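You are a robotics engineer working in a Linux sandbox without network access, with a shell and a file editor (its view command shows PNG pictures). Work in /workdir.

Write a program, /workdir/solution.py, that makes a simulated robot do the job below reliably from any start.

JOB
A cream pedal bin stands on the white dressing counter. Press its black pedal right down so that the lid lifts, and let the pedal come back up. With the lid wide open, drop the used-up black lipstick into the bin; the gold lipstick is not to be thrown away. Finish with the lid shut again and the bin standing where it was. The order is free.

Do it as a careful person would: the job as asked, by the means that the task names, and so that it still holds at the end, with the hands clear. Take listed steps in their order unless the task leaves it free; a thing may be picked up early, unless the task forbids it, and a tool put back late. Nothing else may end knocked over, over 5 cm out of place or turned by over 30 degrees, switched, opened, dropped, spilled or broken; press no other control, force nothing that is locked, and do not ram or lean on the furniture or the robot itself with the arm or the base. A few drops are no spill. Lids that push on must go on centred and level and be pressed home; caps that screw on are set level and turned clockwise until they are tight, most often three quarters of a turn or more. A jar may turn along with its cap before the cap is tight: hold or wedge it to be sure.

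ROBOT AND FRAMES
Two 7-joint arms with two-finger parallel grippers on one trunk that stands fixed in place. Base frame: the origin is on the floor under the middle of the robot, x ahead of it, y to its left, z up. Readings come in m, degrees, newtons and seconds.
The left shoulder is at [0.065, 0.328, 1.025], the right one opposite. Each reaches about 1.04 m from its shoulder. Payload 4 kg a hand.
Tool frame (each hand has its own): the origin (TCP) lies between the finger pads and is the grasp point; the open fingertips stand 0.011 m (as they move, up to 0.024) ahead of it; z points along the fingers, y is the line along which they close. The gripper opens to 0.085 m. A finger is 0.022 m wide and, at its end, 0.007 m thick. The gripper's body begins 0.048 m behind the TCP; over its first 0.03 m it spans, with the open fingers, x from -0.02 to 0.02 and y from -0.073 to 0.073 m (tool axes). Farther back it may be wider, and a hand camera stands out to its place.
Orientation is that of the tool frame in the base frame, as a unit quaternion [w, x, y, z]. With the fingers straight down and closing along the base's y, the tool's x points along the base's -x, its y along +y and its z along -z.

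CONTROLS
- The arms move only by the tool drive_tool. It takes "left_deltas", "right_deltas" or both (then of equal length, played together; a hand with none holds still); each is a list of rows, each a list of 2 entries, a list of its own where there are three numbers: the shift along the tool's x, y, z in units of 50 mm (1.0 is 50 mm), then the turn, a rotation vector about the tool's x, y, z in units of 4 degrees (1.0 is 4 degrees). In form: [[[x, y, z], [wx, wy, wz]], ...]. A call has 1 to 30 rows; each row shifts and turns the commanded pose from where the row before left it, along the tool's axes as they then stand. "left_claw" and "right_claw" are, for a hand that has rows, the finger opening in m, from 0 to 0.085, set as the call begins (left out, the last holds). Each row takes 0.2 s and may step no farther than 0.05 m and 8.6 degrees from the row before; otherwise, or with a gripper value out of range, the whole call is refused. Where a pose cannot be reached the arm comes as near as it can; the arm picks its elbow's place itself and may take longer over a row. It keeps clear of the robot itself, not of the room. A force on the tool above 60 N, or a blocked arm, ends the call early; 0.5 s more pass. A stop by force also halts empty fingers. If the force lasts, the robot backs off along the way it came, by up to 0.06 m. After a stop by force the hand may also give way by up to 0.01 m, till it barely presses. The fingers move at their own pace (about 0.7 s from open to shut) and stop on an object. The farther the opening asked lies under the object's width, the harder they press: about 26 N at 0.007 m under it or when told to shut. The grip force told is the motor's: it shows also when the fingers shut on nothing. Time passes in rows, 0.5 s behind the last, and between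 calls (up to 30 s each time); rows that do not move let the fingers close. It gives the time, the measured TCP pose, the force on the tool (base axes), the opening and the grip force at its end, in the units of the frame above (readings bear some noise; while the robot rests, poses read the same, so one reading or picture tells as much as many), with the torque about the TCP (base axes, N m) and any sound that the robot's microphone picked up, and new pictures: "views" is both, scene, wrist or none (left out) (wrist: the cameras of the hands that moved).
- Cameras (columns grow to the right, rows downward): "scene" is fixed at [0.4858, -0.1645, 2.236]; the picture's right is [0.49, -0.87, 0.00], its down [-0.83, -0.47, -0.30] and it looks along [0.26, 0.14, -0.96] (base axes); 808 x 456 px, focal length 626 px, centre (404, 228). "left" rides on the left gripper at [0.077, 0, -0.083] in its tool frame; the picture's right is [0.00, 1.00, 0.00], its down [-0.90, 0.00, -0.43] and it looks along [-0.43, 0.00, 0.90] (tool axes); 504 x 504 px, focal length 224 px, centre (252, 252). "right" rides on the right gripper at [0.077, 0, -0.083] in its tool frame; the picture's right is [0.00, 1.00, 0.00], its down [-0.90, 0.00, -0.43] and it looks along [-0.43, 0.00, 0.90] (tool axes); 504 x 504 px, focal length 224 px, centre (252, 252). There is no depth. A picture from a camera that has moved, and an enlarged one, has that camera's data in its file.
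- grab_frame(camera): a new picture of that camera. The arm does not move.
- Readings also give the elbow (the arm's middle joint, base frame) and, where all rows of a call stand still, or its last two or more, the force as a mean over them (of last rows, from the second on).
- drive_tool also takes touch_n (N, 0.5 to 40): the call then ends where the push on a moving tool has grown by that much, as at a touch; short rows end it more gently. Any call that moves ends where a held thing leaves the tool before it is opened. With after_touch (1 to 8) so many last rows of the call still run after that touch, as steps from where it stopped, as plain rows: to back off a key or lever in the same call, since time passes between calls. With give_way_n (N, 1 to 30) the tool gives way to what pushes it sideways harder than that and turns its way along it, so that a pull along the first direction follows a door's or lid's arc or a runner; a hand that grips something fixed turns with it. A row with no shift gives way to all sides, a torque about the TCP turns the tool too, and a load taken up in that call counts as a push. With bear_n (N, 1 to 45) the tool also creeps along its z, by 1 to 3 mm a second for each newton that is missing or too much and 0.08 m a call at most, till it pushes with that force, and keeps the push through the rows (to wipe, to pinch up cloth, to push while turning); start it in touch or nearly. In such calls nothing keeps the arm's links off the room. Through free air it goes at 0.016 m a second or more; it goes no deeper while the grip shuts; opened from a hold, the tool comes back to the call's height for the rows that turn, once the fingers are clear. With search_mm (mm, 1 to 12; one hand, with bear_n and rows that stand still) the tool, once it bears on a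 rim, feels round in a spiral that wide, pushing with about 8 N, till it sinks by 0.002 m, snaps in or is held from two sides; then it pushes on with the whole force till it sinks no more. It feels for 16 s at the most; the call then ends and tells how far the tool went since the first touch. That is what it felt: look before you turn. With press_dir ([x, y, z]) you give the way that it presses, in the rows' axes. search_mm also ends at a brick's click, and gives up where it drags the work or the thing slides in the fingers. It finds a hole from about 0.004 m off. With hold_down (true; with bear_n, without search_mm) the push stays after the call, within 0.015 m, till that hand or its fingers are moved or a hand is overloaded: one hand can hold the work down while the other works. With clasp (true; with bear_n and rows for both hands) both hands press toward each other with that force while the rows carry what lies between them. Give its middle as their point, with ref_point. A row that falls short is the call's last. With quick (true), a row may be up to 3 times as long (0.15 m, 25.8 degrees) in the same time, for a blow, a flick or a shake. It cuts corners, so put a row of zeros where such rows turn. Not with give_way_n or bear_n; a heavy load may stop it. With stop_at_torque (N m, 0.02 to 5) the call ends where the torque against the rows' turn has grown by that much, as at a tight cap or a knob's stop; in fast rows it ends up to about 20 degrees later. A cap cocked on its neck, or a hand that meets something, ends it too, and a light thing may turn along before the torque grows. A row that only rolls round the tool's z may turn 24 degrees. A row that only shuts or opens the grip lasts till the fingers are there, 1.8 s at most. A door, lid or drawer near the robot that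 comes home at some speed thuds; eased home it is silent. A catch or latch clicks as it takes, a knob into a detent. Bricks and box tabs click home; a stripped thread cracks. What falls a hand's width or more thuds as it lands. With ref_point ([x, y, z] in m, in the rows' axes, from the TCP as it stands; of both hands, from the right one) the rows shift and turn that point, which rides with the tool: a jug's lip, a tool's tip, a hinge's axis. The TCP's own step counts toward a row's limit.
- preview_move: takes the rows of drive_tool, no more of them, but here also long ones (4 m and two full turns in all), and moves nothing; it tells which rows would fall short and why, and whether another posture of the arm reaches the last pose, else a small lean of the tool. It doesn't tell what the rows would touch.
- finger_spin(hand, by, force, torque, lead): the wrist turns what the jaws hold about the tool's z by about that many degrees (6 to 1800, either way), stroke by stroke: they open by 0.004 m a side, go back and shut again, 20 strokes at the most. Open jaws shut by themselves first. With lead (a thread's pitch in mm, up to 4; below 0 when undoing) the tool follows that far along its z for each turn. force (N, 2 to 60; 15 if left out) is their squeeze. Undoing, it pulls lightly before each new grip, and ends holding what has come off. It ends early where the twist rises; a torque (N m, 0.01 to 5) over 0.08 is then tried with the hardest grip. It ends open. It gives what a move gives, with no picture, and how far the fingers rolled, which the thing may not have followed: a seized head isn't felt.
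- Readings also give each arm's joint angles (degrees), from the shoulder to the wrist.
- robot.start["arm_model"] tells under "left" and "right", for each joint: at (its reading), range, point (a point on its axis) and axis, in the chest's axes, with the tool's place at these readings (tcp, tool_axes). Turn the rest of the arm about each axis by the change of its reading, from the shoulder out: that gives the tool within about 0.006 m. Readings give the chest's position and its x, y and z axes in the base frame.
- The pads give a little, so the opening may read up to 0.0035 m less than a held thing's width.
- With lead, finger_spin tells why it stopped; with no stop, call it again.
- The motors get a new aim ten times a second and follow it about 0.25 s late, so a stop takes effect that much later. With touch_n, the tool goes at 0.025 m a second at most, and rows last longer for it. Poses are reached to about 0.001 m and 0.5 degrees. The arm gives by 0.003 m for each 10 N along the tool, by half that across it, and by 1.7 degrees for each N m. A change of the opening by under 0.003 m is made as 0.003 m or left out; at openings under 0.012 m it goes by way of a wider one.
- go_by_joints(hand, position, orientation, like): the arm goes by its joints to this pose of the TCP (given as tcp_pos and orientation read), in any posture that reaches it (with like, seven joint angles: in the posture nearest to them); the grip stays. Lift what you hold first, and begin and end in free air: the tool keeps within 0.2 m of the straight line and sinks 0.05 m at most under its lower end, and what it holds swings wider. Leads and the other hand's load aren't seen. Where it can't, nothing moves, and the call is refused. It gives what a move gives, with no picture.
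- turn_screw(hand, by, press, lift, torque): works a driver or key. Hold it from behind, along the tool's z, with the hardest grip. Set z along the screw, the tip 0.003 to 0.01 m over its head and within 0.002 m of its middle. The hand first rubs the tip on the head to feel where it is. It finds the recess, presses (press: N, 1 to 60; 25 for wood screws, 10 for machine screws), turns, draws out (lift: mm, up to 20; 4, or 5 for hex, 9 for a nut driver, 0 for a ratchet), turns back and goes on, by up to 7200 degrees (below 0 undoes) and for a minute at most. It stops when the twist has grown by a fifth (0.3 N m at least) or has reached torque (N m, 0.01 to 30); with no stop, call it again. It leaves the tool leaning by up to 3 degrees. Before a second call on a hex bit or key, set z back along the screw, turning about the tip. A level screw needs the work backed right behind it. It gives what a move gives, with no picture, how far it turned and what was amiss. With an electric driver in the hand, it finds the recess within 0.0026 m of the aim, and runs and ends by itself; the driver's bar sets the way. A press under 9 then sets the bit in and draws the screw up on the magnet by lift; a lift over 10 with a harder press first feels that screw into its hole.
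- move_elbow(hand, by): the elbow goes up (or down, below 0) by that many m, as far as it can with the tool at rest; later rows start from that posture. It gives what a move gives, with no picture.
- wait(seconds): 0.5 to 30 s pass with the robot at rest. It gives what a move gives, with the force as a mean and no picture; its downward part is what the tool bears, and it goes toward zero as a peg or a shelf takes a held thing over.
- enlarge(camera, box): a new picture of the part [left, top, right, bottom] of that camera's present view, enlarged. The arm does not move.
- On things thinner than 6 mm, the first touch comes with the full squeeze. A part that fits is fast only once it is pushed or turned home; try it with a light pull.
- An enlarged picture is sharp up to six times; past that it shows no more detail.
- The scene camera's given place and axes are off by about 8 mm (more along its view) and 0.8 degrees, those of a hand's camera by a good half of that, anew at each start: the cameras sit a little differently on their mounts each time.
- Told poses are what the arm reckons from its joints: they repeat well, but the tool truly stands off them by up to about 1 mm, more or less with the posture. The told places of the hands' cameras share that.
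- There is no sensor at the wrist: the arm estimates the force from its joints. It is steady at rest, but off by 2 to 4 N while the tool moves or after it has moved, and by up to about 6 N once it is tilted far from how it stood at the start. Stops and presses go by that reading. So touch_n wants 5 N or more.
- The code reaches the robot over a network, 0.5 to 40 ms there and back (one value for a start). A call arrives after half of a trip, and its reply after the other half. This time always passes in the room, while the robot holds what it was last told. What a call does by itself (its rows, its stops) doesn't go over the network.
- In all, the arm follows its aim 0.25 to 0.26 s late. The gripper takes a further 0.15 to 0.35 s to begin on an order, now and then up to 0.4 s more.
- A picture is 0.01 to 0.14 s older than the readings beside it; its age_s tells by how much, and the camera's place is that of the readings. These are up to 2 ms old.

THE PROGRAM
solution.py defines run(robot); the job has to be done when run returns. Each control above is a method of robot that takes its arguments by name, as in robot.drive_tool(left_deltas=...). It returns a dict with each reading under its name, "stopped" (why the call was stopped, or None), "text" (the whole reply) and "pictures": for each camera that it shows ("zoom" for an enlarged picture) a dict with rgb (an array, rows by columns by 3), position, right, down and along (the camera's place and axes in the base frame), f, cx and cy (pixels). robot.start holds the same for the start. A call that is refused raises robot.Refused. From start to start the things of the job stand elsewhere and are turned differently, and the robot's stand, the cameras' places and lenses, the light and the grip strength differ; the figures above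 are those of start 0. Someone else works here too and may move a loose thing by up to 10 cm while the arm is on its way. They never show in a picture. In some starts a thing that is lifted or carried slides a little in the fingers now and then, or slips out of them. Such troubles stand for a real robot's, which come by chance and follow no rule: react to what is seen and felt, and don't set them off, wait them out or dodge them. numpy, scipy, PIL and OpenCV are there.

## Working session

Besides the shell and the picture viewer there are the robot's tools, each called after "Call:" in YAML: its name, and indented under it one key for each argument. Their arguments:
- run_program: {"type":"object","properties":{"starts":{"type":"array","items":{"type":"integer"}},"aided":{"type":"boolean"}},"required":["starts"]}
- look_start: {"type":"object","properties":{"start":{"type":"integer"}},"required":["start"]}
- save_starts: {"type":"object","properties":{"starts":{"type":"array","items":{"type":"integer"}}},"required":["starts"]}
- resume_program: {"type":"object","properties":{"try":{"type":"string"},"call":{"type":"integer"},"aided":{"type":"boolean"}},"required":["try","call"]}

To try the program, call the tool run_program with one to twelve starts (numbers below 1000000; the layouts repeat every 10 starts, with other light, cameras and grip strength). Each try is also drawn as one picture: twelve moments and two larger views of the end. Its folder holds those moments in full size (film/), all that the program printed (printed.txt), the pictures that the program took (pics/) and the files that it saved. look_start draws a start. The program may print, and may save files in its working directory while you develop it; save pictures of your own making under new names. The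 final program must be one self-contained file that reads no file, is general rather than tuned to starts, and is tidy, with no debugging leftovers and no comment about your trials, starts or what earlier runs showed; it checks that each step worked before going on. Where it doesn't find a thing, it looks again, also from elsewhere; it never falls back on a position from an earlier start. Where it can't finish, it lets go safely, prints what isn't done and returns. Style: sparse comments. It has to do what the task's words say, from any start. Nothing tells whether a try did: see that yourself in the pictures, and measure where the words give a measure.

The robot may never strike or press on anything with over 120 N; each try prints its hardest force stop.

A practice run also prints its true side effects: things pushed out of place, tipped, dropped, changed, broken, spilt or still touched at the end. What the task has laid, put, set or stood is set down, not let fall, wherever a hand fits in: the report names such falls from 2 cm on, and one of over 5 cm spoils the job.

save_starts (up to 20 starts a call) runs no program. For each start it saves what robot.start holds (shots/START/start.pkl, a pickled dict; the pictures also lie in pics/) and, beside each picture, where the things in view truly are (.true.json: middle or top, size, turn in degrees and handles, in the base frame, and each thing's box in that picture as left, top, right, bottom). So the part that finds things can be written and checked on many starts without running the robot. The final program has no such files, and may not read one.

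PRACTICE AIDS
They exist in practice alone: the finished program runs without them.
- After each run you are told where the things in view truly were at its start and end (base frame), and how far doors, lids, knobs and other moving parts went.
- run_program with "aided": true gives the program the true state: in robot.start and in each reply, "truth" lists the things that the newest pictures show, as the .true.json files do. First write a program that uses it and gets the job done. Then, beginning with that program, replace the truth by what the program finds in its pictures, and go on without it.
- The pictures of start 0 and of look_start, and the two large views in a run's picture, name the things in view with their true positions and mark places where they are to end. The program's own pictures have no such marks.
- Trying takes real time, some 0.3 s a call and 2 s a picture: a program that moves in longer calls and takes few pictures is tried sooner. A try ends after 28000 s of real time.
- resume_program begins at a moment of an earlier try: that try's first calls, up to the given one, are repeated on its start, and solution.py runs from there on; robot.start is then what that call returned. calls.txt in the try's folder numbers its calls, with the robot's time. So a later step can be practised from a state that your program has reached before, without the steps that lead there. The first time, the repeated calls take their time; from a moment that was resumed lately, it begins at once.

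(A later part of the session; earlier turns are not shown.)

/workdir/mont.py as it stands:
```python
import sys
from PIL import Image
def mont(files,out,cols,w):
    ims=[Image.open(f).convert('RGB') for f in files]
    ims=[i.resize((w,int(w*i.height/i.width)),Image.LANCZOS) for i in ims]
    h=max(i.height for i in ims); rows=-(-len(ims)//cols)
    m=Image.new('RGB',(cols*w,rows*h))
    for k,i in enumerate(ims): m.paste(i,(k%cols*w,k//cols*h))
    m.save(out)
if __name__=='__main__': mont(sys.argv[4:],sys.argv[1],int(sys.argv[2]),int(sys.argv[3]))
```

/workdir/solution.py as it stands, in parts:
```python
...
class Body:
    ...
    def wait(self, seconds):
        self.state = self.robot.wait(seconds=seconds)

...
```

```bash
cd /workdir && for s in 0 3 5 9; do echo "=== $s"; awk '/pressed depth/{print; getline; print; exit} {print}' runs/006_start$s/printed.txt | cut -c1-230 | tail -n 22; done
```

```text
=== 0
travel left cost 0.9 gap 0.058 tilt 27 2 
swing left [151. -35.  95.  66.  40.  80.  99.] off [ 0. -1. -1. -1.  2.  1. -1.] None  t=3.6 
shift left [-0.064 -0.013 -0.024] [0.5409, 0.136, 1.1679] [0.1 1.2 1. ] 0.0853 None  t=5.0 
shift left [ 0.027  0.063 -0.006] [0.568, 0.1975, 1.1614] [-1.1 -1.2  0.7] 0.0853 None  t=6.4 
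travel left cost 0.5 gap 0.058 tilt 20 2 
swing left [149. -30. 100.  65.  38.  88.  80.] off [ 0. -1. -1. -0.  1.  1. -0.] None  t=8.7 
shift left [-0.056 -0.039 -0.015] [0.5209, 0.1644, 1.1779] [-0.7  0.5  1.1] 0.0853 None  t=10.1 
shift left [-0.002  0.07  -0.008] [0.5194, 0.2338, 1.1699] [-1.9 -0.8  1.3] 0.0853 None  t=11.5 
travel left cost 1.2 gap 0.043 tilt 53 2 
swing left [107. -33.  82.  92.  -2.  50.  39.] off [ 0. -0.  0. -0. -0.  0. -0.] None  t=22.8 
shift left [ 0.127 -0.135 -0.288] [0.6802, 0.0604, 0.9259] [0.2 1.2 1.9] 0.0 None  t=26.9 
shift left [-0.001  0.    -0.084] [0.6803, 0.0601, 0.8505] [-2.3  0.2 13.8] 0.0 None  t=31.7 
shift left [-0.    -0.    -0.002] [0.6809, 0.0597, 0.8504] [-1.7  0.8 18.3] 0.0 None  t=32.5 heard: click
pressed depth vs plan 0.012187097137455583 
   TRUTH [('pedal', 3.9), ('pedal bin lid', 40.7), ('lipstick', [0.646, 0.131, 0.826]), ('pedal bin', [0.796, -0.058, 0.972])]
=== 3
travel left cost 0.5 gap 0.060 tilt 26 2 
swing left [ -57.   31. -111.   84.   34.   81.  136.] off [ 0. -1.  1. -0. -0.  0.  0.] None  t=2.5 
shift left [-0.053  0.034 -0.03 ] [0.4135, 0.2393, 1.1679] [ 2.6 -1.2  1.3] 0.0851 None  t=3.8 
shift left [0.06  0.033 0.014] [0.4744, 0.2723, 1.1814] [ 1.1 -2.4  0.2] 0.0851 None  t=5.1 
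travel left cost 0.5 gap 0.059 tilt 24 2 
swing left [ -50.   36. -114.   85.   46.   88.  145.] off [-0. -0.  0.  0.  0. -0.  0.] None  t=7.1 
shift left [-0.039  0.052 -0.025] [0.4351, 0.2702, 1.163] [ 1.5 -2.2  1.2] 0.0851 None  t=8.4 
shift left [0.064 0.013 0.023] [0.4997, 0.284, 1.1857] [ 1.3 -1.5  0.8] 0.0851 None  t=9.7 
travel left cost 1.4 gap 0.033 tilt 40 2 
swing left [ -50.   62. -135.   99.   44.   83.  138.] off [-0. -0.  0.  0. -0. -0.  0.] None  t=19.5 
shift left [ 0.15  -0.022 -0.236] [0.5398, 0.1561, 0.926] [ 0.2 -1.8  3.2] 0.0 None  t=23.0 
shift left [ 0.001 -0.001 -0.082] [0.54, 0.1554, 0.8602] [-4.3 -1.8 29.3] 0.0 None  t=27.7 
shift left [-0.    -0.    -0.002] [0.54, 0.1551, 0.8595] [-4.5 -2.9 33.5] 0.0 None  t=28.4 
pressed depth vs plan 0.019293772560875055 
   TRUTH [('pedal', 1.8), ('pedal bin lid', 19.2), ('lipstick', [0.573, 0.205, 0.825]), ('pedal bin', [0.667, 0.053, 0.972])]
=== 5
travel right cost 0.5 gap 0.050 tilt 15 2 
swing right [128. -27.  94.  69.  36.  93. 109.] off [-0. -1. -2. -0.  2.  1. -1.] None  t=2.7 
shift right [-0.013  0.068 -0.005] [0.5232, -0.278, 1.1929] [-1.2 -1.6 -0.8] 0.0853 None  t=4.1 
shift right [ 0.064 -0.021  0.018] [0.5875, -0.2979, 1.2097] [-3.1  0.3 -0.4] 0.0853 None  t=5.5 
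travel left cost 1.7 gap 0.128 tilt 42 2 
swing left [157. -57.  87.  57.  75.  70.  75.] off [ 0.  0.  1. -0. -0. -0.  0.] None  t=10.0 
shift left [-0.049 -0.043 -0.025] [0.7538, 0.1496, 1.1113] [1.3 2.  2.9] 0.0853 None  t=11.4 
shift left [ 0.001  0.065 -0.022] [0.7545, 0.214, 1.0893] [0.  0.4 2.2] 0.0853 None  t=12.8 
travel right cost 1.4 gap 0.045 tilt 54 3 
swing right [114. -52.  92.  74.  16. 103.  76.] off [-0. -0. -0. -0. -0.  0. -0.] None  t=23.6 
swing right [ 92. -60.  88.  86.   8.  76.  52.] off [ 0. -1. -1.  0.  1.  0. -1.] None  t=25.7 
shift right [ 0.127  0.15  -0.166] [0.6185, -0.3019, 0.9242] [-0.4 -2.4  0.9] 0.0 None  t=28.8 
shift right [-0.001  0.    -0.082] [0.6169, -0.3006, 0.8572] [-5.2 -1.7 32.3] 0.0 None  t=33.6 
shift right [-0.    -0.    -0.002] [0.617, -0.3002, 0.856] [-5.1 -0.9 34.6] 0.0 None  t=34.4 
shift right [-0.    -0.    -0.002] [0.6173, -0.3002, 0.8552] [-5.4 -0.6 35.5] 0.0 None  t=35.1 
shift right [-0.    -0.    -0.002] [0.6172, -0.3, 0.854] [-7.   0.2 37.5] 0.0 None  t=35.8 
shift right [-0.    -0.    -0.002] [0.6174, -0.2998, 0.8527] [-7.   0.6 39.9] 0.0 None  t=36.6 
shift right [-0.    -0.    -0.002] [0.6177, -0.2997, 0.8517] [-5.4  0.7 43.3] 0.0 None  t=37.3 
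pressed depth vs plan 0.013683693154173837 
   TRUTH [('pedal', 3.6), ('pedal bin lid', 38.2), ('lipstick', [0.983, 0.064, 0.825]), ('pedal bin', [0.719, -0.17, 0.972])]
=== 9
travel right cost 1.2 gap 0.044 tilt 28 3 
swing right [109. -36.  95.  71.  27.  95.  76.] off [ 0. -1. -2. -0.  2.  1. -2.] None  t=4.0 
swing right [106. -36. 104.  68.  15.  80.  56.] off [-0. -1. -3. -0.  3.  1. -2.] None  t=5.7 
shift right [0.06  0.016 0.031] [0.6215, -0.4936, 1.1814] [-0.9  0.4 -0.1] 0.085 None  t=7.0 
shift right [-0.01  -0.064 -0.025] [0.6114, -0.5587, 1.1568] [-0.6 -0.1  0.5] 0.085 None  t=8.5 
travel left cost 1.6 gap 0.082 tilt 34 2 
swing left [ 77.   4.  62.  71. -11.  87. 119.] off [ 5.  1.  7.  0. -1.  0.  1.] None  t=11.8 
swing left [ 45.  41.  57.  49. -52.  74.  99.] off [ 1.  1.  3. -0. -3.  1.  1.] None  t=14.7 
shift left [-0.046 -0.052 -0.005] [0.6686, -0.0384, 1.1431] [0.1 1.  0.7] 0.085 None  t=16.0 
shift left [-0.013  0.06  -0.031] [0.6548, 0.0205, 1.1125] [-0.2  0.5  1.9] 0.085 None  t=17.5 
travel right cost 3.3 gap 0.025 tilt 53 3 
swing right [118. -51.  98.  47.  14.  91.  55.] off [ 0.  0.  1. -0. -0.  0.  0.] None  t=26.6 
swing right [107. -55.  99.  62.   6.  77. -38.] off [-0. -0. -0. -0.  0.  0. -0.] None  t=32.0 
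shift right [ 0.121  0.087 -0.217] [0.7393, -0.4139, 0.9258] [-0.5  1.3 -0.7] 0.0 None  t=35.3 
shift right [-0.002 -0.001 -0.084] [0.7398, -0.4162, 0.8619] [-5.5  2.3 26.4] 0.0 None  t=40.0 
shift right [-0.    -0.    -0.002] [0.7402, -0.4165, 0.8609] [-6.4  3.9 28.4] 0.0 None  t=40.7 
shift right [-0.    -0.    -0.002] [0.7402, -0.4168, 0.8601] [-4.9  3.  31.4] 0.0 None  t=41.4 
pressed depth vs plan 0.021900560320826545 
   TRUTH [('pedal', 1.0), ('pedal bin lid', 10.3), ('lipstick', [0.841, -0.148, 0.825]), ('pedal bin', [0.667, -0.268, 0.972])]
```

View /workdir/runs/006_start2/film.png

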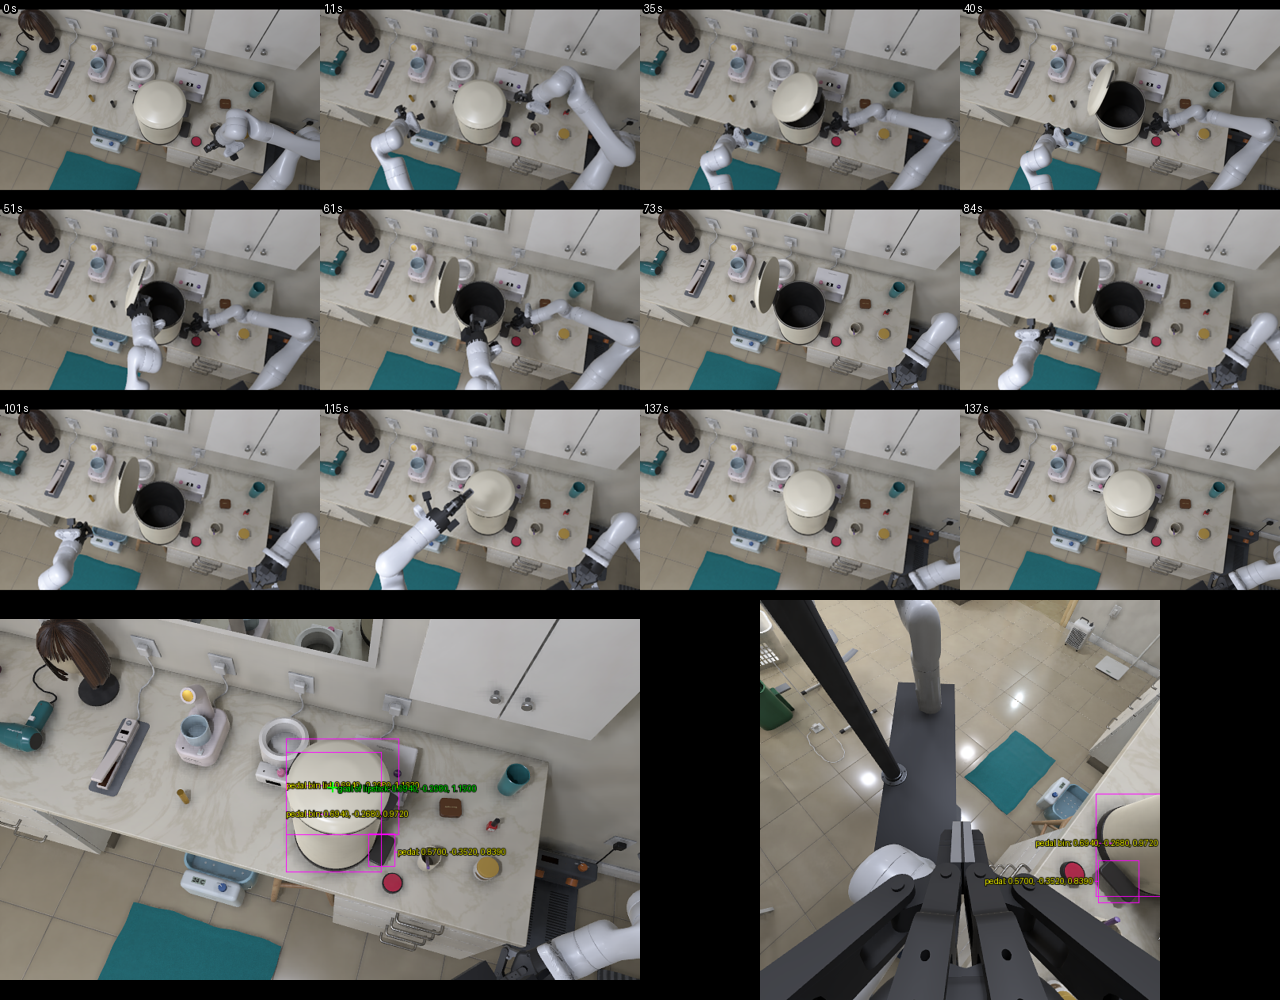

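```bash
cd /workdir && for s in 1 2 6 7 8; do echo "=== $s"; awk '/pressed depth/{print; getline; print; exit} {print}' runs/006_start$s/printed.txt | cut -c1-200 | tac | awk '{print} /^travel/{exit}' | tac; done; echo; for s in 0 3 5 9; do echo "=== $s after"; awk 'f{print; n++} /pressed depth/{f=1} n>14{exit}' runs/006_start$s/printed.txt | cut -c1-200; done
```

```text
=== 1
travel left cost 2.1 gap 0.033 tilt 44 2 
swing left [-107.  -10. -157.   86.   39.   71.  -28.] off [ 8. -1. 10.  0. -2. -2.  2.] None  t=28.4 
shift left [ 0.079 -0.15  -0.259] [0.543, -0.0728, 0.9267] [ 1.5 -0.8 -1. ] 0.0 None  t=32.1 
shift left [-0.001 -0.002 -0.083] [0.5417, -0.0751, 0.852] [-0.8  2.4 12.3] 0.0 None  t=36.9 
shift left [-0.    -0.    -0.002] [0.542, -0.0751, 0.8482] [-0.5  1.2 10.9] 0.0 None  t=37.6 heard: click
shift left [-0.    -0.    -0.002] [0.5421, -0.0749, 0.8446] [0.  1.6 9.2] 0.0 None  t=38.3 
shift left [-0.    -0.    -0.002] [0.5422, -0.0749, 0.8416] [1.1 0.5 7.1] 0.0 None  t=39.0 
shift left [-0.    -0.    -0.002] [0.5426, -0.075, 0.8381] [3.6 0.3 5.8] 0.0 None  t=39.7 
shift left [-0.    -0.    -0.002] [0.5426, -0.075, 0.838] [ 2.2  2.2 10.1] 0.0 None  t=40.5 
pressed depth vs plan -0.0016938094834422213 
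   TRUTH [('pedal', 6.5), ('pedal bin lid', 68.2), ('lipstick', [0.75, 0.14, 0.825]), ('pedal bin', [0.707, -0.073, 0.972]), ('lipstick', [0.75, 0.28, 0.825])]
=== 2
travel right cost 1.4 gap 0.043 tilt 53 2 
swing right [ 83. -33. 112.  81. -22.  93.  70.] off [ 0.  0.  1.  0. -0.  0.  0.] None  t=25.9 
shift right [ 0.141  0.151 -0.249] [0.5578, -0.3249, 0.9255] [ 2.2  0.7 -0.8] 0.0 None  t=29.9 
shift right [-0.    -0.002 -0.083] [0.5574, -0.3258, 0.8523] [ 0.3  0.9 19.5] 0.0 None  t=34.6 
shift right [-0.    -0.    -0.002] [0.5577, -0.3257, 0.8502] [ 0.9  1.6 21.7] 0.0 None  t=35.3 
shift right [-0.    -0.    -0.002] [0.5579, -0.3256, 0.8481] [ 0.5  1.9 23.4] 0.0 None  t=36.1 heard: click
shift right [-0.    -0.    -0.002] [0.5579, -0.3255, 0.8463] [ 0.5  0.5 23.4] 0.0 None  t=36.8 
shift right [-0.    -0.    -0.002] [0.5583, -0.3249, 0.8443] [ 0.7  2.3 23.4] 0.0 None  t=37.5 
shift right [-0.    -0.    -0.002] [0.5582, -0.3249, 0.8426] [ 0.7  3.4 25.2] 0.0 None  t=38.2 
shift right [-0.    -0.    -0.002] [0.5582, -0.3254, 0.8385] [ 2.1  1.5 23. ] 0.0 None  t=39.0 
shift right [-0.    -0.    -0.002] [0.5576, -0.326, 0.8377] [-0.9 -0.4 26.5] 0.0 None  t=39.7 
pressed depth vs plan -0.0005366250171672249 
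   TRUTH [('pedal', 6.5), ('pedal bin lid', 68.2), ('lipstick', [0.912, -0.007, 0.825]), ('pedal bin', [0.666, -0.201, 0.972])]
=== 6
travel left cost 1.2 gap 0.038 tilt 44 2 
swing left [ -47.   55. -121.   92.   62.   72.  149.] off [-1. -1.  1. -0. -1. -1.  1.] None  t=20.7 
shift left [ 0.151 -0.021 -0.251] [0.7012, 0.1564, 0.9255] [1.  2.7 0.4] 0.0 None  t=24.2 
shift left [-0.001  0.002 -0.082] [0.7017, 0.1568, 0.8542] [-2.   2.9 13.6] 0.0 None  t=29.0 
shift left [-0.    -0.    -0.002] [0.7017, 0.1566, 0.8502] [ 0.8  2.3 10.4] 0.0 None  t=29.7 heard: click
shift left [-0.    -0.    -0.002] [0.7016, 0.1566, 0.8472] [1.6 1.9 9.1] 0.0 None  t=30.4 
shift left [-0.    -0.    -0.002] [0.7017, 0.1564, 0.8437] [1.6 1.9 8.4] 0.0 None  t=31.1 
shift left [-0.    -0.    -0.002] [0.7019, 0.1562, 0.8402] [1.8 1.4 5.9] 0.0 None  t=31.9 
shift left [-0.    -0.    -0.002] [0.7019, 0.1563, 0.8401] [0.1 2.4 9.6] 0.0 None  t=32.6 
pressed depth vs plan 0.0004048888567265152 
   TRUTH [('pedal', 6.5), ('pedal bin lid', 68.2), ('pedal bin', [0.811, 0.035, 0.972])]
=== 7
travel right cost 1.8 gap 0.035 tilt 35 2 
swing right [ 87. -21.  26.  97.  21.  76. 140.] off [-2.  1. -1. -0. -1. -0.  1.] None  t=22.2 
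swing right [ 57.   1.  -8. 101.   4.  44. 152.] off [ 5.  0.  5. -0.  0.  0. -0.] None  t=24.5 
shift right [ 0.127  0.15  -0.2  ] [0.4079, 0.2567, 0.9286] [-0.6  1.3  0.1] 0.0 None  t=28.2 
shift right [-0.001 -0.001 -0.084] [0.4071, 0.255, 0.8565] [-1.4 -3.5 13.7] 0.0 None  t=32.9 
shift right [-0.    -0.    -0.002] [0.4071, 0.2552, 0.8519] [-0.6 -2.5 11.1] 0.0 None  t=33.6 heard: click
shift right [-0.    -0.    -0.002] [0.4074, 0.2555, 0.8488] [ 0.5 -1.9 10. ] 0.0 None  t=34.4 
shift right [-0.    -0.    -0.002] [0.4074, 0.2555, 0.8453] [ 1.5 -1.4  9.3] 0.0 None  t=35.1 
shift right [-0.    -0.    -0.002] [0.4076, 0.2556, 0.8428] [ 2.  -0.1  8.5] 0.0 None  t=35.8 
shift right [-0.    -0.    -0.002] [0.4078, 0.2556, 0.8409] [ 1.4 -1.   9.7] 0.0 None  t=36.5 
shift right [-0.    -0.    -0.002] [0.4078, 0.2556, 0.8408] [ 0.6 -2.5 13. ] 0.0 None  t=37.2 
pressed depth vs plan -5.887426885331504e-05 
   TRUTH [('pedal', 6.5), ('pedal bin lid', 68.2), ('lipstick', [0.396, 0.523, 0.825]), ('pedal bin', [0.528, 0.366, 0.972]), ('lipstick', [0.297, 0.622, 0.825])]
=== 8
travel right cost 1.3 gap 0.045 tilt 53 2 
swing right [ 95. -60.  86.  83.  13.  72.  49.] off [-0. -0. -1.  0.  1. -0. -1.] None  t=25.8 
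shift right [ 0.121  0.133 -0.168] [0.6494, -0.3278, 0.9242] [ 0.5  0.1 -1.8] 0.0 None  t=28.9 
shift right [ 0.    -0.001 -0.082] [0.6489, -0.3295, 0.8495] [-0.7 -2.2 11.2] 0.0 None  t=33.7 heard: click
shift right [-0.    -0.    -0.002] [0.6489, -0.3294, 0.8453] [-0.3 -2.6  9.1] 0.0 None  t=34.4 
shift right [-0.    -0.    -0.002] [0.6492, -0.3293, 0.8423] [-0.2 -0.4  6.8] 0.0 None  t=35.1 
shift right [-0.    -0.    -0.002] [0.6494, -0.3291, 0.8392] [-0.4  0.1  7.5] 0.0 None  t=35.8 
shift right [-0.    -0.    -0.002] [0.6494, -0.3291, 0.8387] [ 0.3  0.3 10.3] 0.0 None  t=36.6 
pressed depth vs plan 0.00043819345365625484 
   TRUTH [('pedal', 6.5), ('pedal bin lid', 68.2), ('lipstick', [0.983, -0.007, 0.825]), ('pedal bin', [0.754, -0.199, 0.972]), ('lipstick', [1.082, 0.092, 0.825])]

=== 0 after
   TRUTH [('pedal', 3.9), ('pedal bin lid', 40.7), ('lipstick', [0.646, 0.131, 0.826]), ('pedal bin', [0.796, -0.058, 0.972])]
travel right cost 0.9 gap 0.050 tilt 87 2 
swing right [ 93.  -2.  49.  76.  52.  82. 109.] off [-3.  0. -3. -0. -0.  0.  0.] None  t=36.0 
swing right [69. 37. 37. 60. 66. 58. 90.] off [-1. -0. -1.  0.  1.  1. -0.] None  t=38.5 
shift right [ 0.078 -0.044 -0.014] [0.772, -0.0438, 1.3171] [ 1.2 -0.7  0.2] 0.0 None  t=40.0 
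shift right [ 0.053 -0.052  0.032] [0.8246, -0.0976, 1.3497] [ 0.9 -0.9  0.4] 0.0 None  t=43.8 
shift right [ 0.041 -0.039  0.01 ] [0.8658, -0.1351, 1.359] [ 1.3 -0.1  0.8] 0.0 None  t=46.7 
   TRUTH [('pedal', 4.5), ('pedal bin lid', 91.1), ('pedal bin', [0.796, -0.058, 0.972])]
shift right [-0.094  0.091 -0.042] [0.7711, -0.0442, 1.3176] [0.2 0.3 1.3] 0.0 None  t=50.4 
shift right [-0.077  0.043  0.015] [0.695, -0.0011, 1.3323] [ 1.4 -0.3  1. ] 0.0 None  t=52.0 
shift left [-0.002  0.002  0.078] [0.6776, 0.064, 0.9172] [-1.8  0.8  0.5] 0.0 None  t=54.6 
shift left [-0.125  0.132  0.296] [0.5527, 0.198, 1.2122] [-1.  -0.8  1.9] 0.0 None  t=58.8 
travel left cost 0.5 gap 0.056 tilt 33 3 
swing left [ 91. -50.  65. 105.   8.  71.  37.] off [-1.  0.  0.  0. -0. -0.  0.] None  t=60.8 
swing left [ 90. -56.  19. 107.   4.  97.  44.] off [-1.  0.  0.  0. -0. -0.  1.] None  t=63.5 
=== 3 after
   TRUTH [('pedal', 1.8), ('pedal bin lid', 19.2), ('lipstick', [0.573, 0.205, 0.825]), ('pedal bin', [0.667, 0.053, 0.972])]
travel right cost 0.9 gap 0.058 tilt 69 2 
swing right [  60.   23.   46.   68.   17.   82. -149.] off [ 1.  0.  1.  0. -0. -0.  0.] None  t=33.0 
swing right [  81.   21.   27.   65.   55.   69. -140.] off [-0.  0. -1. -0.  1.  0. -0.] None  t=35.6 
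shift right [ 0.087  0.003 -0.023] [0.6297, 0.0539, 1.3134] [-1.3  1.1 -0.5] 0.0 None  t=37.1 
shift right [ 0.063 -0.048  0.034] [0.6918, 0.0052, 1.3478] [-1.1  1.  -0.7] 0.0 None  t=41.0 
shift right [ 0.046 -0.033  0.01 ] [0.7377, -0.028, 1.3574] [-1.5  0.6 -1.2] 0.0 None  t=43.9 
   TRUTH [('pedal', 2.2), ('pedal bin lid', 22.6), ('lipstick', [0.575, 0.205, 0.825]), ('pedal bin', [0.667, 0.053, 0.972])]
shift right [-0.109  0.082 -0.045] [0.6282, 0.0525, 1.3136] [0.2 0.  0.5] 0.0 None  t=47.5 
shift right [-0.086 -0.002  0.024] [0.543, 0.0516, 1.3378] [ 0.9  0.8 -0.2] 0.0 None  t=49.0 
shift left [0.    0.    0.069] [0.5423, 0.1566, 0.9126] [ 0.9 -1.8  1.5] 0.0 None  t=51.3 heard: thud
shift left [-0.152  0.022  0.251] [0.391, 0.1788, 1.1636] [ 1.1 -2.4 -0.2] 0.0 None  t=54.8 
travel left cost 0.3 gap 0.060 tilt 50 2 
swing left [ -68.   67. -153.  100.    6.   96.  156.] off [-5. -2.  4. -0. -3. -0.  6.] None  t=57.7 
travel right cost 0.3 gap 0.190 tilt 44 2 
=== 5 after
   TRUTH [('pedal', 3.6), ('pedal bin lid', 38.2), ('lipstick', [0.983, 0.064, 0.825]), ('pedal bin', [0.719, -0.17, 0.972])]
travel left cost 1.0 gap 0.052 tilt 91 2 
swing left [128. -36.  69.  76.  80.  61.  59.] off [-2.  3.  4. -0. -6. -4.  1.] None  t=41.1 
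swing left [110. -14.  52.  76.  83.  59.  52.] off [-4.  1. -1. -0. -2. -2.  0.] None  t=42.8 
swing left [91.  8. 35. 75. 86. 56. 46.] off [-1.  0. -1.  0.  0.  0. -0.] None  t=44.5 
swing left [75. 29. 19. 75. 91. 56. 39.] off [ 0.  0.  0. -1. -1.  0.  0.] None  t=46.9 heard: click
shift left [ 0.084 -0.027 -0.018] [0.6627, -0.1667, 1.3278] [-19.3   6.6   9.3] 0.0 None  t=48.4 
shift left [0.058 0.06  0.02 ] [0.6744, -0.1528, 1.34] [-7.   4.7  3.1] 0.0 stopped in row 4 (left hand): the force on the tool changed by as much as was asked; the commanded pose now lies on the row'
   TRUTH [('pedal', 4.1), ('pedal bin lid', 45.1), ('lipstick', [0.983, 0.064, 0.825]), ('pedal bin', [0.725, -0.171, 0.976])]
shift left [-0.    -0.013 -0.024] [0.6683, -0.1682, 1.3215] [-13.8   4.5   7.4] 0.0 None  t=52.9 
shift left [-0.078  0.028  0.013] [0.5984, -0.1385, 1.3259] [-0.7  2.6  0.1] 0.0 None  t=54.5 
shift right [-0.003 -0.002  0.069] [0.6179, -0.3014, 0.921] [-0.7 -1.6 -2.8] 0.0 None  t=56.8 heard: thud
shift right [-0.127 -0.15   0.17 ] [0.4906, -0.4532, 1.0898] [-1.9 -1.9 -2. ] 0.0 None  t=60.1 
travel right cost 0.4 gap 0.136 tilt 67 2 
swing right [ 55. -72.  45.  98.  -6.  97.  49.] off [-12.  14.  16.   0. -11.   5.  23.] None  t=63.2 
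=== 9 after
   TRUTH [('pedal', 1.0), ('pedal bin lid', 10.3), ('lipstick', [0.841, -0.148, 0.825]), ('pedal bin', [0.667, -0.268, 0.972])]
travel left cost 10.7 gap 0.013 tilt 99 4 
swing left [ 70.  54.  42.  91. -57.  57. 118.] off [-1. -1. -2. -0.  2. -1. -1.] None  t=45.7 
swing left [ 68.  37.  33.  76. -57.  56. 120.] off [-1. -0. -2.  0.  1. -1. -0.] None  t=47.9 
swing left [ 68.  21.  26.  61. -60.  56. 124.] off [-3.  0. -6. -1.  3. -1. -1.] None  t=50.0 
swing left [ 69.  37.   6.  63. -63. -14. 131.] off [ 2.  0.  4.  0.  2.  1. -4.] None  t=54.9 
REFUSED left it found no way there; nothing moved [ 71.  37.  10.  63. -61. -13. 127.] [ 73.  52.  -8.  66. -69. -84. 138.] 
travel left cost 12.2 gap 0.006 tilt 100 None 
travel left cost 12.5 gap 0.013 tilt 93 3 
swing left [ 69.  43.   6.  47.  -9.  14. 117.] off [-0.  0. -0. -0.  2.  0. -1.] None  t=59.5 
swing left [70. 47. -1. 45. 22. 32. 92.] off [-1.  0. -1. -0.  1.  0. -0.] None  t=61.6 
swing left [72. 50. -7. 45. 51. 49. 69.] off [-0.  0.  0. -1. -0.  0.  0.] None  t=63.7 
swing left [ 73.  54. -13.  44.  81.  66.  47.] off [ 0. -0.  2. -0. -2. -1.  0.] None  t=65.8 
swing left [ 75.  58. -18.  43. 110.  83.  24.] off [ 1.  0.  2. -1. -2. -1.  0.] None  t=68.0 
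shift left [0.082 0.037 0.001] [0.56, -0.3085, 1.2149] [2.4 2.8 1.1] 0.0 None  t=69.5 
```

```bash
cd /workdir && cat runs/003_start1/printed.txt | cut -c1-220 | head -60; ls runs/006_start5/pics runs/006_start5/film; cat runs/006_start5/calls.txt | head -40 | cut -c1-200
```

```text
5
t 2.6 right [0.4398, -0.0789, 1.0665] F [-0.3, 1.8, -0.5] q [-86.5, -47.6, -71.0, 94.8, -50.3, 81.2, -165.3] open 0.0 None
t 4.3 right [0.5114, -0.0789, 0.9466] F [-1.0, 3.3, 1.9] q [-99.8, -56.0, -86.3, 99.4, -63.7, 69.3, -157.1] open 0.0 None
t 5.4 right [0.541, -0.0782, 0.8813] F [-1.2, 2.3, 2.2] q [-105.2, -61.8, -93.2, 99.7, -71.3, 64.5, -154.1] open 0.0 None
t 6.5 right [0.5406, -0.0776, 0.8773] F [-1.4, 2.6, 1.8] q [-105.2, -62.2, -93.5, 99.8, -71.6, 64.3, -154.0] open 0.0 None
   lid -0.0 pedal -0.0 [0.707, -0.073, 0.972] 0
t 7.7 right [0.5405, -0.0771, 0.8735] F [-1.3, 1.3, 1.3] q [-105.2, -62.5, -93.8, 100.1, -72.1, 64.0, -153.8] open 0.0 None
   lid -0.0 pedal -0.0 [0.707, -0.073, 0.972] 0
t 8.8 right [0.5403, -0.0773, 0.8698] F [-1.3, 2.5, 2.9] q [-105.3, -62.7, -94.1, 100.3, -72.5, 63.7, -153.5] open 0.0 None
   lid -0.0 pedal 0.0 [0.707, -0.073, 0.972] 0
t 9.9 right [0.5403, -0.0773, 0.8697] F [-3.0, 2.3, 9.0] q [-105.3, -62.7, -94.1, 100.4, -72.6, 63.6, -153.4] open 0.0 None
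   lid -0.0 pedal 0.0 [0.707, -0.073, 0.972] 0
t 11.1 right [0.5402, -0.0771, 0.8692] F [-4.4, 1.8, 14.8] q [-105.3, -62.8, -94.2, 100.5, -72.8, 63.5, -153.3] open 0.0 None
   lid 1.3 pedal 0.1 [0.707, -0.073, 0.972] 0
t 12.2 right [0.5401, -0.0773, 0.8651] F [-4.8, 0.8, 15.5] q [-105.3, -63.1, -94.5, 100.7, -73.3, 63.2, -153.0] open 0.0 None
   lid 10.6 pedal 1.0 [0.707, -0.073, 0.972] 0
t 13.3 right [0.5401, -0.0771, 0.8605] F [-4.7, 1.2, 15.3] q [-105.4, -63.4, -94.9, 101.0, -73.8, 62.8, -152.7] open 0.0 None
   lid 21.0 pedal 2.0 [0.707, -0.073, 0.972] 0
t 14.5 right [0.54, -0.0771, 0.8557] F [-4.1, 1.9, 14.3] q [-105.5, -63.8, -95.3, 101.2, -74.3, 62.5, -152.4] open 0.0 None
   lid 31.7 pedal 3.0 [0.707, -0.073, 0.972] 0
t 15.6 right [0.5404, -0.077, 0.8509] F [-2.8, 2.4, 12.1] q [-105.6, -64.2, -95.7, 101.5, -75.0, 62.1, -152.1] open 0.0 None
   lid 43.5 pedal 4.1 [0.707, -0.073, 0.972] 0
t 16.8 right [0.5406, -0.077, 0.846] F [-1.8, 1.2, 10.7] q [-105.7, -64.6, -96.1, 101.7, -75.5, 61.7, -151.8] open 0.0 None
   lid 54.0 pedal 5.1 [0.707, -0.073, 0.972] 0
t 17.9 right [0.5407, -0.0773, 0.8413] F [0.1, 3.2, 8.6] q [-105.9, -64.9, -96.6, 102.0, -76.3, 61.2, -151.3] open 0.0 None
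   lid 65.1 pedal 6.2 [0.707, -0.073, 0.972] 0
t 19.0 right [0.541, -0.077, 0.8398] F [0.1, 3.0, 14.8] q [-105.8, -65.1, -96.7, 102.2, -76.6, 61.0, -151.1] open 0.0 None
   lid 68.2 pedal 6.5 [0.707, -0.073, 0.972] 0
time: 19.0
left_tcp_pos: [0.3736, 0.3359, 1.1294]
left_orientation: [0.001, -0.001, 1.0, 0.0]
left_ft_force: [0.3, -1.5, 0.8]
left_mean force: [0.27, -1.49, 0.82]
left_wrist_torque: [0.26, 0.0, -0.02]
left_opening: 0.0852
left_gripper_force: 0.1
left_joint angles: [-106.6, -14.6, -83.4, 89.8, -14.6, 91.8, -157.1]
left_elbow: [0.082, 0.2189, 1.43]
right_tcp_pos: [0.541, -0.077, 0.8398]
right_orientation: [0.175, -0.011, 0.984, 0.004]
right_ft_force: [0.1, 3.0, 14.8]
right_mean force: [0.18, 3.1, 14.29]
right_wrist_torque: [-0.5, 0.23, -0.05]
right_opening: 0.0
right_gripper_force: 34.3
right_joint angles: [-105.8, -65.1, -96.7, 102.2, -76.6, 61.0, -151.1]
right_elbow: [0.1532, 0.0429, 1.196]
right joints allow a turn about the tool's z of: [20.0, -360.0]
chest position: [-0.0001, 0.0, 1.025]
chest axes: [[1.0, 0.0, 0.0002], [0.0, 1.0, 0.0], [-0.0002, 0.0, 1.0]]
dict_keys(['stopped', 'text', 'taken', 'truth', 'pictures'])
t 20.0 right [0.5401, -0.0777, 0.8906] F [0.5, 2.7, 0.1] q [-104.8, -61.5, -92.1, 98.8, -69.9, 65.6, -155.2] open 0.0 None
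time: 20.0
left_tcp_pos: [0.3738, 0.3359, 1.1293]
left_orientation: [0.001, -0.001, 1.0, 0.0]
left_ft_force: [0.7, -1.4, 1.0]
left_wrist_torque: [0.38, 0.05, -0.09]
left_opening: 0.0852
left_gripper_force: 0.1
left_joint angles: [-106.6, -14.6, -83.4, 89.8, -14.6, 91.8, -157.1]
runs/006_start5/film:
00_0s.png
01_11s.png
02_29s.png
03_37s.png
04_48s.png
05_66s.png
06_74s.png
07_91s.png
08_104s.png
09_118s.png
10_140s.png
11_142s.png

runs/006_start5/pics:
000_left.json
000_left.png
000_right.json
000_right.png
000_scene.json
000_scene.png
002_right.json
002_right.png
004_right.json
004_right.png
007_right.json
007_right.png
009_left.json
009_left.png
012_left.json
012_left.png
014_left.json
014_left.png
025_right.json
025_right.png
033_scene.json
033_scene.png
041_left.json
041_left.png
044_scene.json
044_scene.png
054_scene.json
054_scene.png
063_left.json
063_left.png
066_left.json
066_left.png
074_left.json
074_left.png
080_left.json
080_left.png
084_left.json
084_left.png
103_scene.json
103_scene.png
1 2.7 s go_by_joints
2 2.8 s grab_frame
3 4.1 s drive_tool
4 4.2 s grab_frame
5 5.5 s drive_tool
6 5.5 s grab_frame
7 10.0 s go_by_joints
8 10.1 s grab_frame
9 11.4 s drive_tool
10 11.5 s grab_frame
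11 12.8 s drive_tool
12 12.8 s grab_frame
13 17.7 s drive_tool
14 18.8 s wait
15 20.3 s drive_tool
16 21.3 s wait
17 23.6 s go_by_joints
18 25.7 s go_by_joints
19 28.8 s drive_tool
20 28.9 s grab_frame
21 33.6 s drive_tool
22 34.4 s drive_tool
23 35.1 s drive_tool
24 35.8 s drive_tool
25 36.6 s drive_tool
26 37.3 s drive_tool
27 37.4 s grab_frame
28 41.1 s go_by_joints
29 42.8 s go_by_joints
30 44.5 s go_by_joints
31 46.9 s go_by_joints
32 48.4 s drive_tool
33 48.4 s grab_frame
34 50.3 s drive_tool
35 51.9 s wait
36 51.9 s grab_frame
37 52.9 s drive_tool
38 54.5 s drive_tool
39 56.8 s drive_tool
40 60.1 s drive_tool
```

```bash
cd /workdir && cp solution.py stub_solution.py && grep -n "grab_frame" runs/006_start3/calls.txt | head -8; grep -n "grab_frame" runs/006_start9/calls.txt | head -8; cat > exp_press.py <<'E'
import numpy as np
from scipy.spatial.transform import Rotation
def run(robot):
    s=robot.start
    if 'left_tcp_pos' not in s: s=robot.wait(seconds=0.5)
    h=min(('left','right'),key=lambda k:s[k+'_tcp_pos'][2])
    R=Rotation.from_quat(np.roll(s[h+'_orientation'],-1)).as_matrix()
    def go(dz,n=1):
        s=robot.drive_tool(**{h+'_deltas':[[(np.array([0,0,dz/n])@R/0.05).tolist(),[0,0,0]]]*n})
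        o=robot.grab_frame(camera='scene')
        print(s['time'],s[h+'_tcp_pos'],s[h+'_ft_force'],s[h+'_wrist_torque'],s['stopped'],[l for l in s['text'].split('\n') if 'heard' in l],[(t['name'][-3:],t.get('now',t['centre'])) for t in o['truth'] if 'pedal' in t['name']])
        return s
    go(-0.052,8)
    for k in range(22):
        s=go(-0.004)
        if s['stopped'] or s[h+'_ft_force'][2]>54: break
    for k in range(2):
        robot.wait(seconds=2); go(0)
    for k in range(8): go(0.008)
E
cp exp_press.py solution.py
```

```text
2:2 2.5 s grab_frame
4:4 3.8 s grab_frame
6:6 5.1 s grab_frame
8:8 7.1 s grab_frame
10:10 8.4 s grab_frame
12:12 9.7 s grab_frame
19:19 23.0 s grab_frame
22:22 28.4 s grab_frame
3:3 5.7 s grab_frame
5:5 7.0 s grab_frame
7:7 8.5 s grab_frame
10:10 14.7 s grab_frame
12:12 16.0 s grab_frame
14:14 17.5 s grab_frame
22:22 35.3 s grab_frame
26:26 41.4 s grab_frame
```

Call:
resume_program:
  try: "006_start5"
  call: 19
  aided: true

```text
start 5: the program ran to its end; ended at 56 s after 54 calls; force stops 0; side effects: none; picture: runs/007_start5/film.png
truly, at the start (base frame, m): pedal middle [0.627, -0.289, 0.839], turned to -0.0 degrees (shut 0.0, open 6.0); pedal bin lid middle [0.718, -0.171, 1.163], turned to -0.0 degrees (shut 0.0, open 94.0); lipstick middle [0.983, 0.064, 0.825], turned -45.0 degrees; pedal bin middle [0.719, -0.17, 0.972], turned -38.0 degrees; nail brush middle [0.536, -0.367, 0.88], turned -56.0 degrees; face cream lid middle [0.445, -0.516, 0.847], turned -135.0 degrees; brush pot middle [0.552, -0.382, 0.84], turned -45.0 degrees; face cream jar middle [0.445, -0.516, 0.825], turned -135.0 degrees; gel polish pot middle [0.544, -0.262, 0.809], turned -45.0 degrees; nail polish cap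 middle [0.544, -0.615, 0.854], turned -135.0 degrees
truly, at the end (base frame, m): pedal middle [0.627, -0.289, 0.839], turned to -0.0 degrees (shut 0.0, open 6.0); pedal bin lid middle [0.718, -0.171, 1.163], turned to -0.0 degrees (shut 0.0, open 94.0); lipstick middle [0.983, 0.064, 0.825], turned -45.0 degrees; pedal bin middle [0.719, -0.17, 0.972], turned -38.0 degrees; nail brush middle [0.541, -0.369, 0.881], turned -74.0 degrees; brush pot middle [0.559, -0.38, 0.84], turned -44.0 degrees; gel polish pot middle [0.544, -0.262, 0.809], turned -45.0 degrees; nail lamp long timer button middle [0.81, -0.435, 0.889], slid to -0.0 (shut 0.0, open 0.003); dresser make-up drawer middle [0.545, -0.424, 0.674], slid to 0.0 (shut 0.0, open 0.37); eye shadow compact lid middle [0.658, -0.544, 0.814], turned to -0.0 degrees (shut 0.0, open 125.0); nail lamp short timer button middle [0.887, -0.357, 0.889], slid to -0.0 (shut 0.0, open 0.003); nail lamp middle [0.863, -0.41, 0.844], turned -135.0 degrees; lipstick cap middle [0.983, 0.064, 0.85], turned -45.0 degrees; dresser nails drawer middle [0.544, -0.424, 0.538], slid to 0.0 (shut 0.0, open 0.37); lipstick cap middle [1.082, 0.163, 0.85], turned -45.0 degrees; nail lamp cord middle [0.969, -0.51, 0.825]
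truly, parts that move: pedal turns from 0 (shut) to 6 (open) degrees: -0 at the start, -0 to 5.7 on the way, -0 at the end; pedal bin lid turns from 0 (shut) to 94 (open) degrees: -0 at the start, -0 to 60.2 on the way, -0 at the end; medicine cabinet tablet door turns from 0 (shut) to 110 (open) degrees: 0 at the start, 0 to 0 on the way, 0 at the end; nail lamp long timer button slides from 0 (shut) to 3 (open) mm: -0 at the start, -0 to -0 on the way, -0 at the end; sunday lid turns from 0 (shut) to 120 (open) degrees: -0 at the start, -0 to -0 on the way, -0 at the end; medicine cabinet plaster door turns from 0 (shut) to 110 (open) degrees: 0 at the start, 0 to 0 on the way, 0 at the end; eye shadow compact lid turns from 0 (shut) to 125 (open) degrees: -0 at the start, -0 to -0 on the way, -0 at the end; nail lamp short timer button slides from 0 (shut) to 3 (open) mm: -0 at the start, -0 to -0 on the way, -0 at the end
[-1.4, 0.84, 0.0] None [] [('dal', 2.5), ('lid', 25.9), ('bin', [0.719, -0.17, 0.972])]
38.1 [0.6201, -0.3023, 0.8549] [-3.8, -0.9, 33.9] [-1.68, 0.94, -0.08] None [] [('dal', 2.9), ('lid', 30.1), ('bin', [0.719, -0.17, 0.972])]
38.9 [0.6204, -0.3022, 0.8528] [-3.9, -2.0, 36.7] [-1.83, 1.18, 0.08] None [] [('dal', 3.3), ('lid', 35.1), ('bin', [0.719, -0.17, 0.972])]
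39.7 [0.6208, -0.3018, 0.8512] [-6.1, -2.3, 42.8] [-2.26, 1.41, -0.03] None [] [('dal', 3.8), ('lid', 39.7), ('bin', [0.719, -0.17, 0.972])]
40.5 [0.6209, -0.3016, 0.8499] [-6.4, -1.0, 46.6] [-2.7, 1.73, -0.01] None ['heard: click'] [('dal', 4.2), ('lid', 43.6), ('bin', [0.719, -0.17, 0.972])]
41.3 [0.6208, -0.3014, 0.8478] [-5.5, -0.6, 50.4] [-3.03, 2.02, -0.01] None [] [('dal', 4.6), ('lid', 48.2), ('bin', [0.719, -0.17, 0.972])]
42.1 [0.6215, -0.3024, 0.8459] [-7.0, -0.8, 53.1] [-3.29, 2.34, -0.01] None [] [('dal', 5.1), ('lid', 53.8), ('bin', [0.719, -0.17, 0.972])]
42.9 [0.6224, -0.3038, 0.8439] [-6.8, -0.6, 56.8] [-3.73, 2.63, -0.11] None [] [('dal', 5.5), ('lid', 58.0), ('bin', [0.719, -0.17, 0.972])]
46.2 [0.6227, -0.3043, 0.8432] [-6.4, -0.6, 55.1] [-3.9, 2.66, -0.09] None [] [('dal', 5.7), ('lid', 60.0), ('bin', [0.719, -0.17, 0.972])]
49.6 [0.6227, -0.3043, 0.8431] [-6.5, -0.6, 54.8] [-3.85, 2.62, -0.15] None [] [('dal', 5.7), ('lid', 60.2), ('bin', [0.719, -0.17, 0.972])]
50.4 [0.6222, -0.3048, 0.8441] [-3.8, -1.4, 43.0] [-3.28, 2.26, -0.2] None [] [('dal', 5.5), ('lid', 57.2), ('bin', [0.719, -0.17, 0.972])]
51.1 [0.6214, -0.3057, 0.8469] [-2.3, -3.4, 31.7] [-2.18, 1.5, -0.2] None [] [('dal', 4.8), ('lid', 50.1), ('bin', [0.719, -0.17, 0.972])]
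51.9 [0.6206, -0.3064, 0.8491] [-1.7, -4.1, 22.4] [-1.5, 0.97, -0.23] None [] [('dal', 4.1), ('lid', 43.3), ('bin', [0.719, -0.17, 0.972])]
52.7 [0.6198, -0.306, 0.8529] [-3.0, -5.3, 12.6] [-0.57, 0.24, -0.25] None [] [('dal', 3.2), ('lid', 34.1), ('bin', [0.719, -0.17, 0.972])]
53.5 [0.6192, -0.3058, 0.8574] [-2.6, -6.4, 7.2] [0.34, -0.2, -0.15] None [] [('dal', 2.1), ('lid', 22.0), ('bin', [0.719, -0.17, 0.972])]
54.3 [0.6189, -0.3043, 0.8648] [-0.9, -4.4, 7.0] [0.26, -0.14, -0.03] None [] [('dal', 0.4), ('lid', 3.9), ('bin', [0.719, -0.17, 0.972])]
55.3 [0.6181, -0.3028, 0.8685] [-2.1, -0.8, -0.3] [0.12, -0.16, -0.19] None ['heard: thud'] [('dal', -0.0), ('lid', -0.0), ('bin', [0.719, -0.17, 0.972])]
56.1 [0.6185, -0.3027, 0.877] [-0.9, -0.2, -1.8] [0.2, -0.12, -0.13] None [] [('dal', -0.0), ('lid', -0.0), ('bin', [0.719, -0.17, 0.972])]
```

```bash
cd /workdir && cp stub_solution.py solution.py && python mont.py pics/m1.png 4 400 $(for s in 0 1 2 3 5 6 7 8 9; do ls runs/006_start$s/pics/*.png | grep -v 000_ | sed -n '2p;5p'; done | head -16) && python mont.py pics/m2.png 3 640 $(for s in 0 1 2 3 4 5 6 7 8 9 17 19; do echo shots/$s/pics/000_scene.png; done)
```

```text
(no output)
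```

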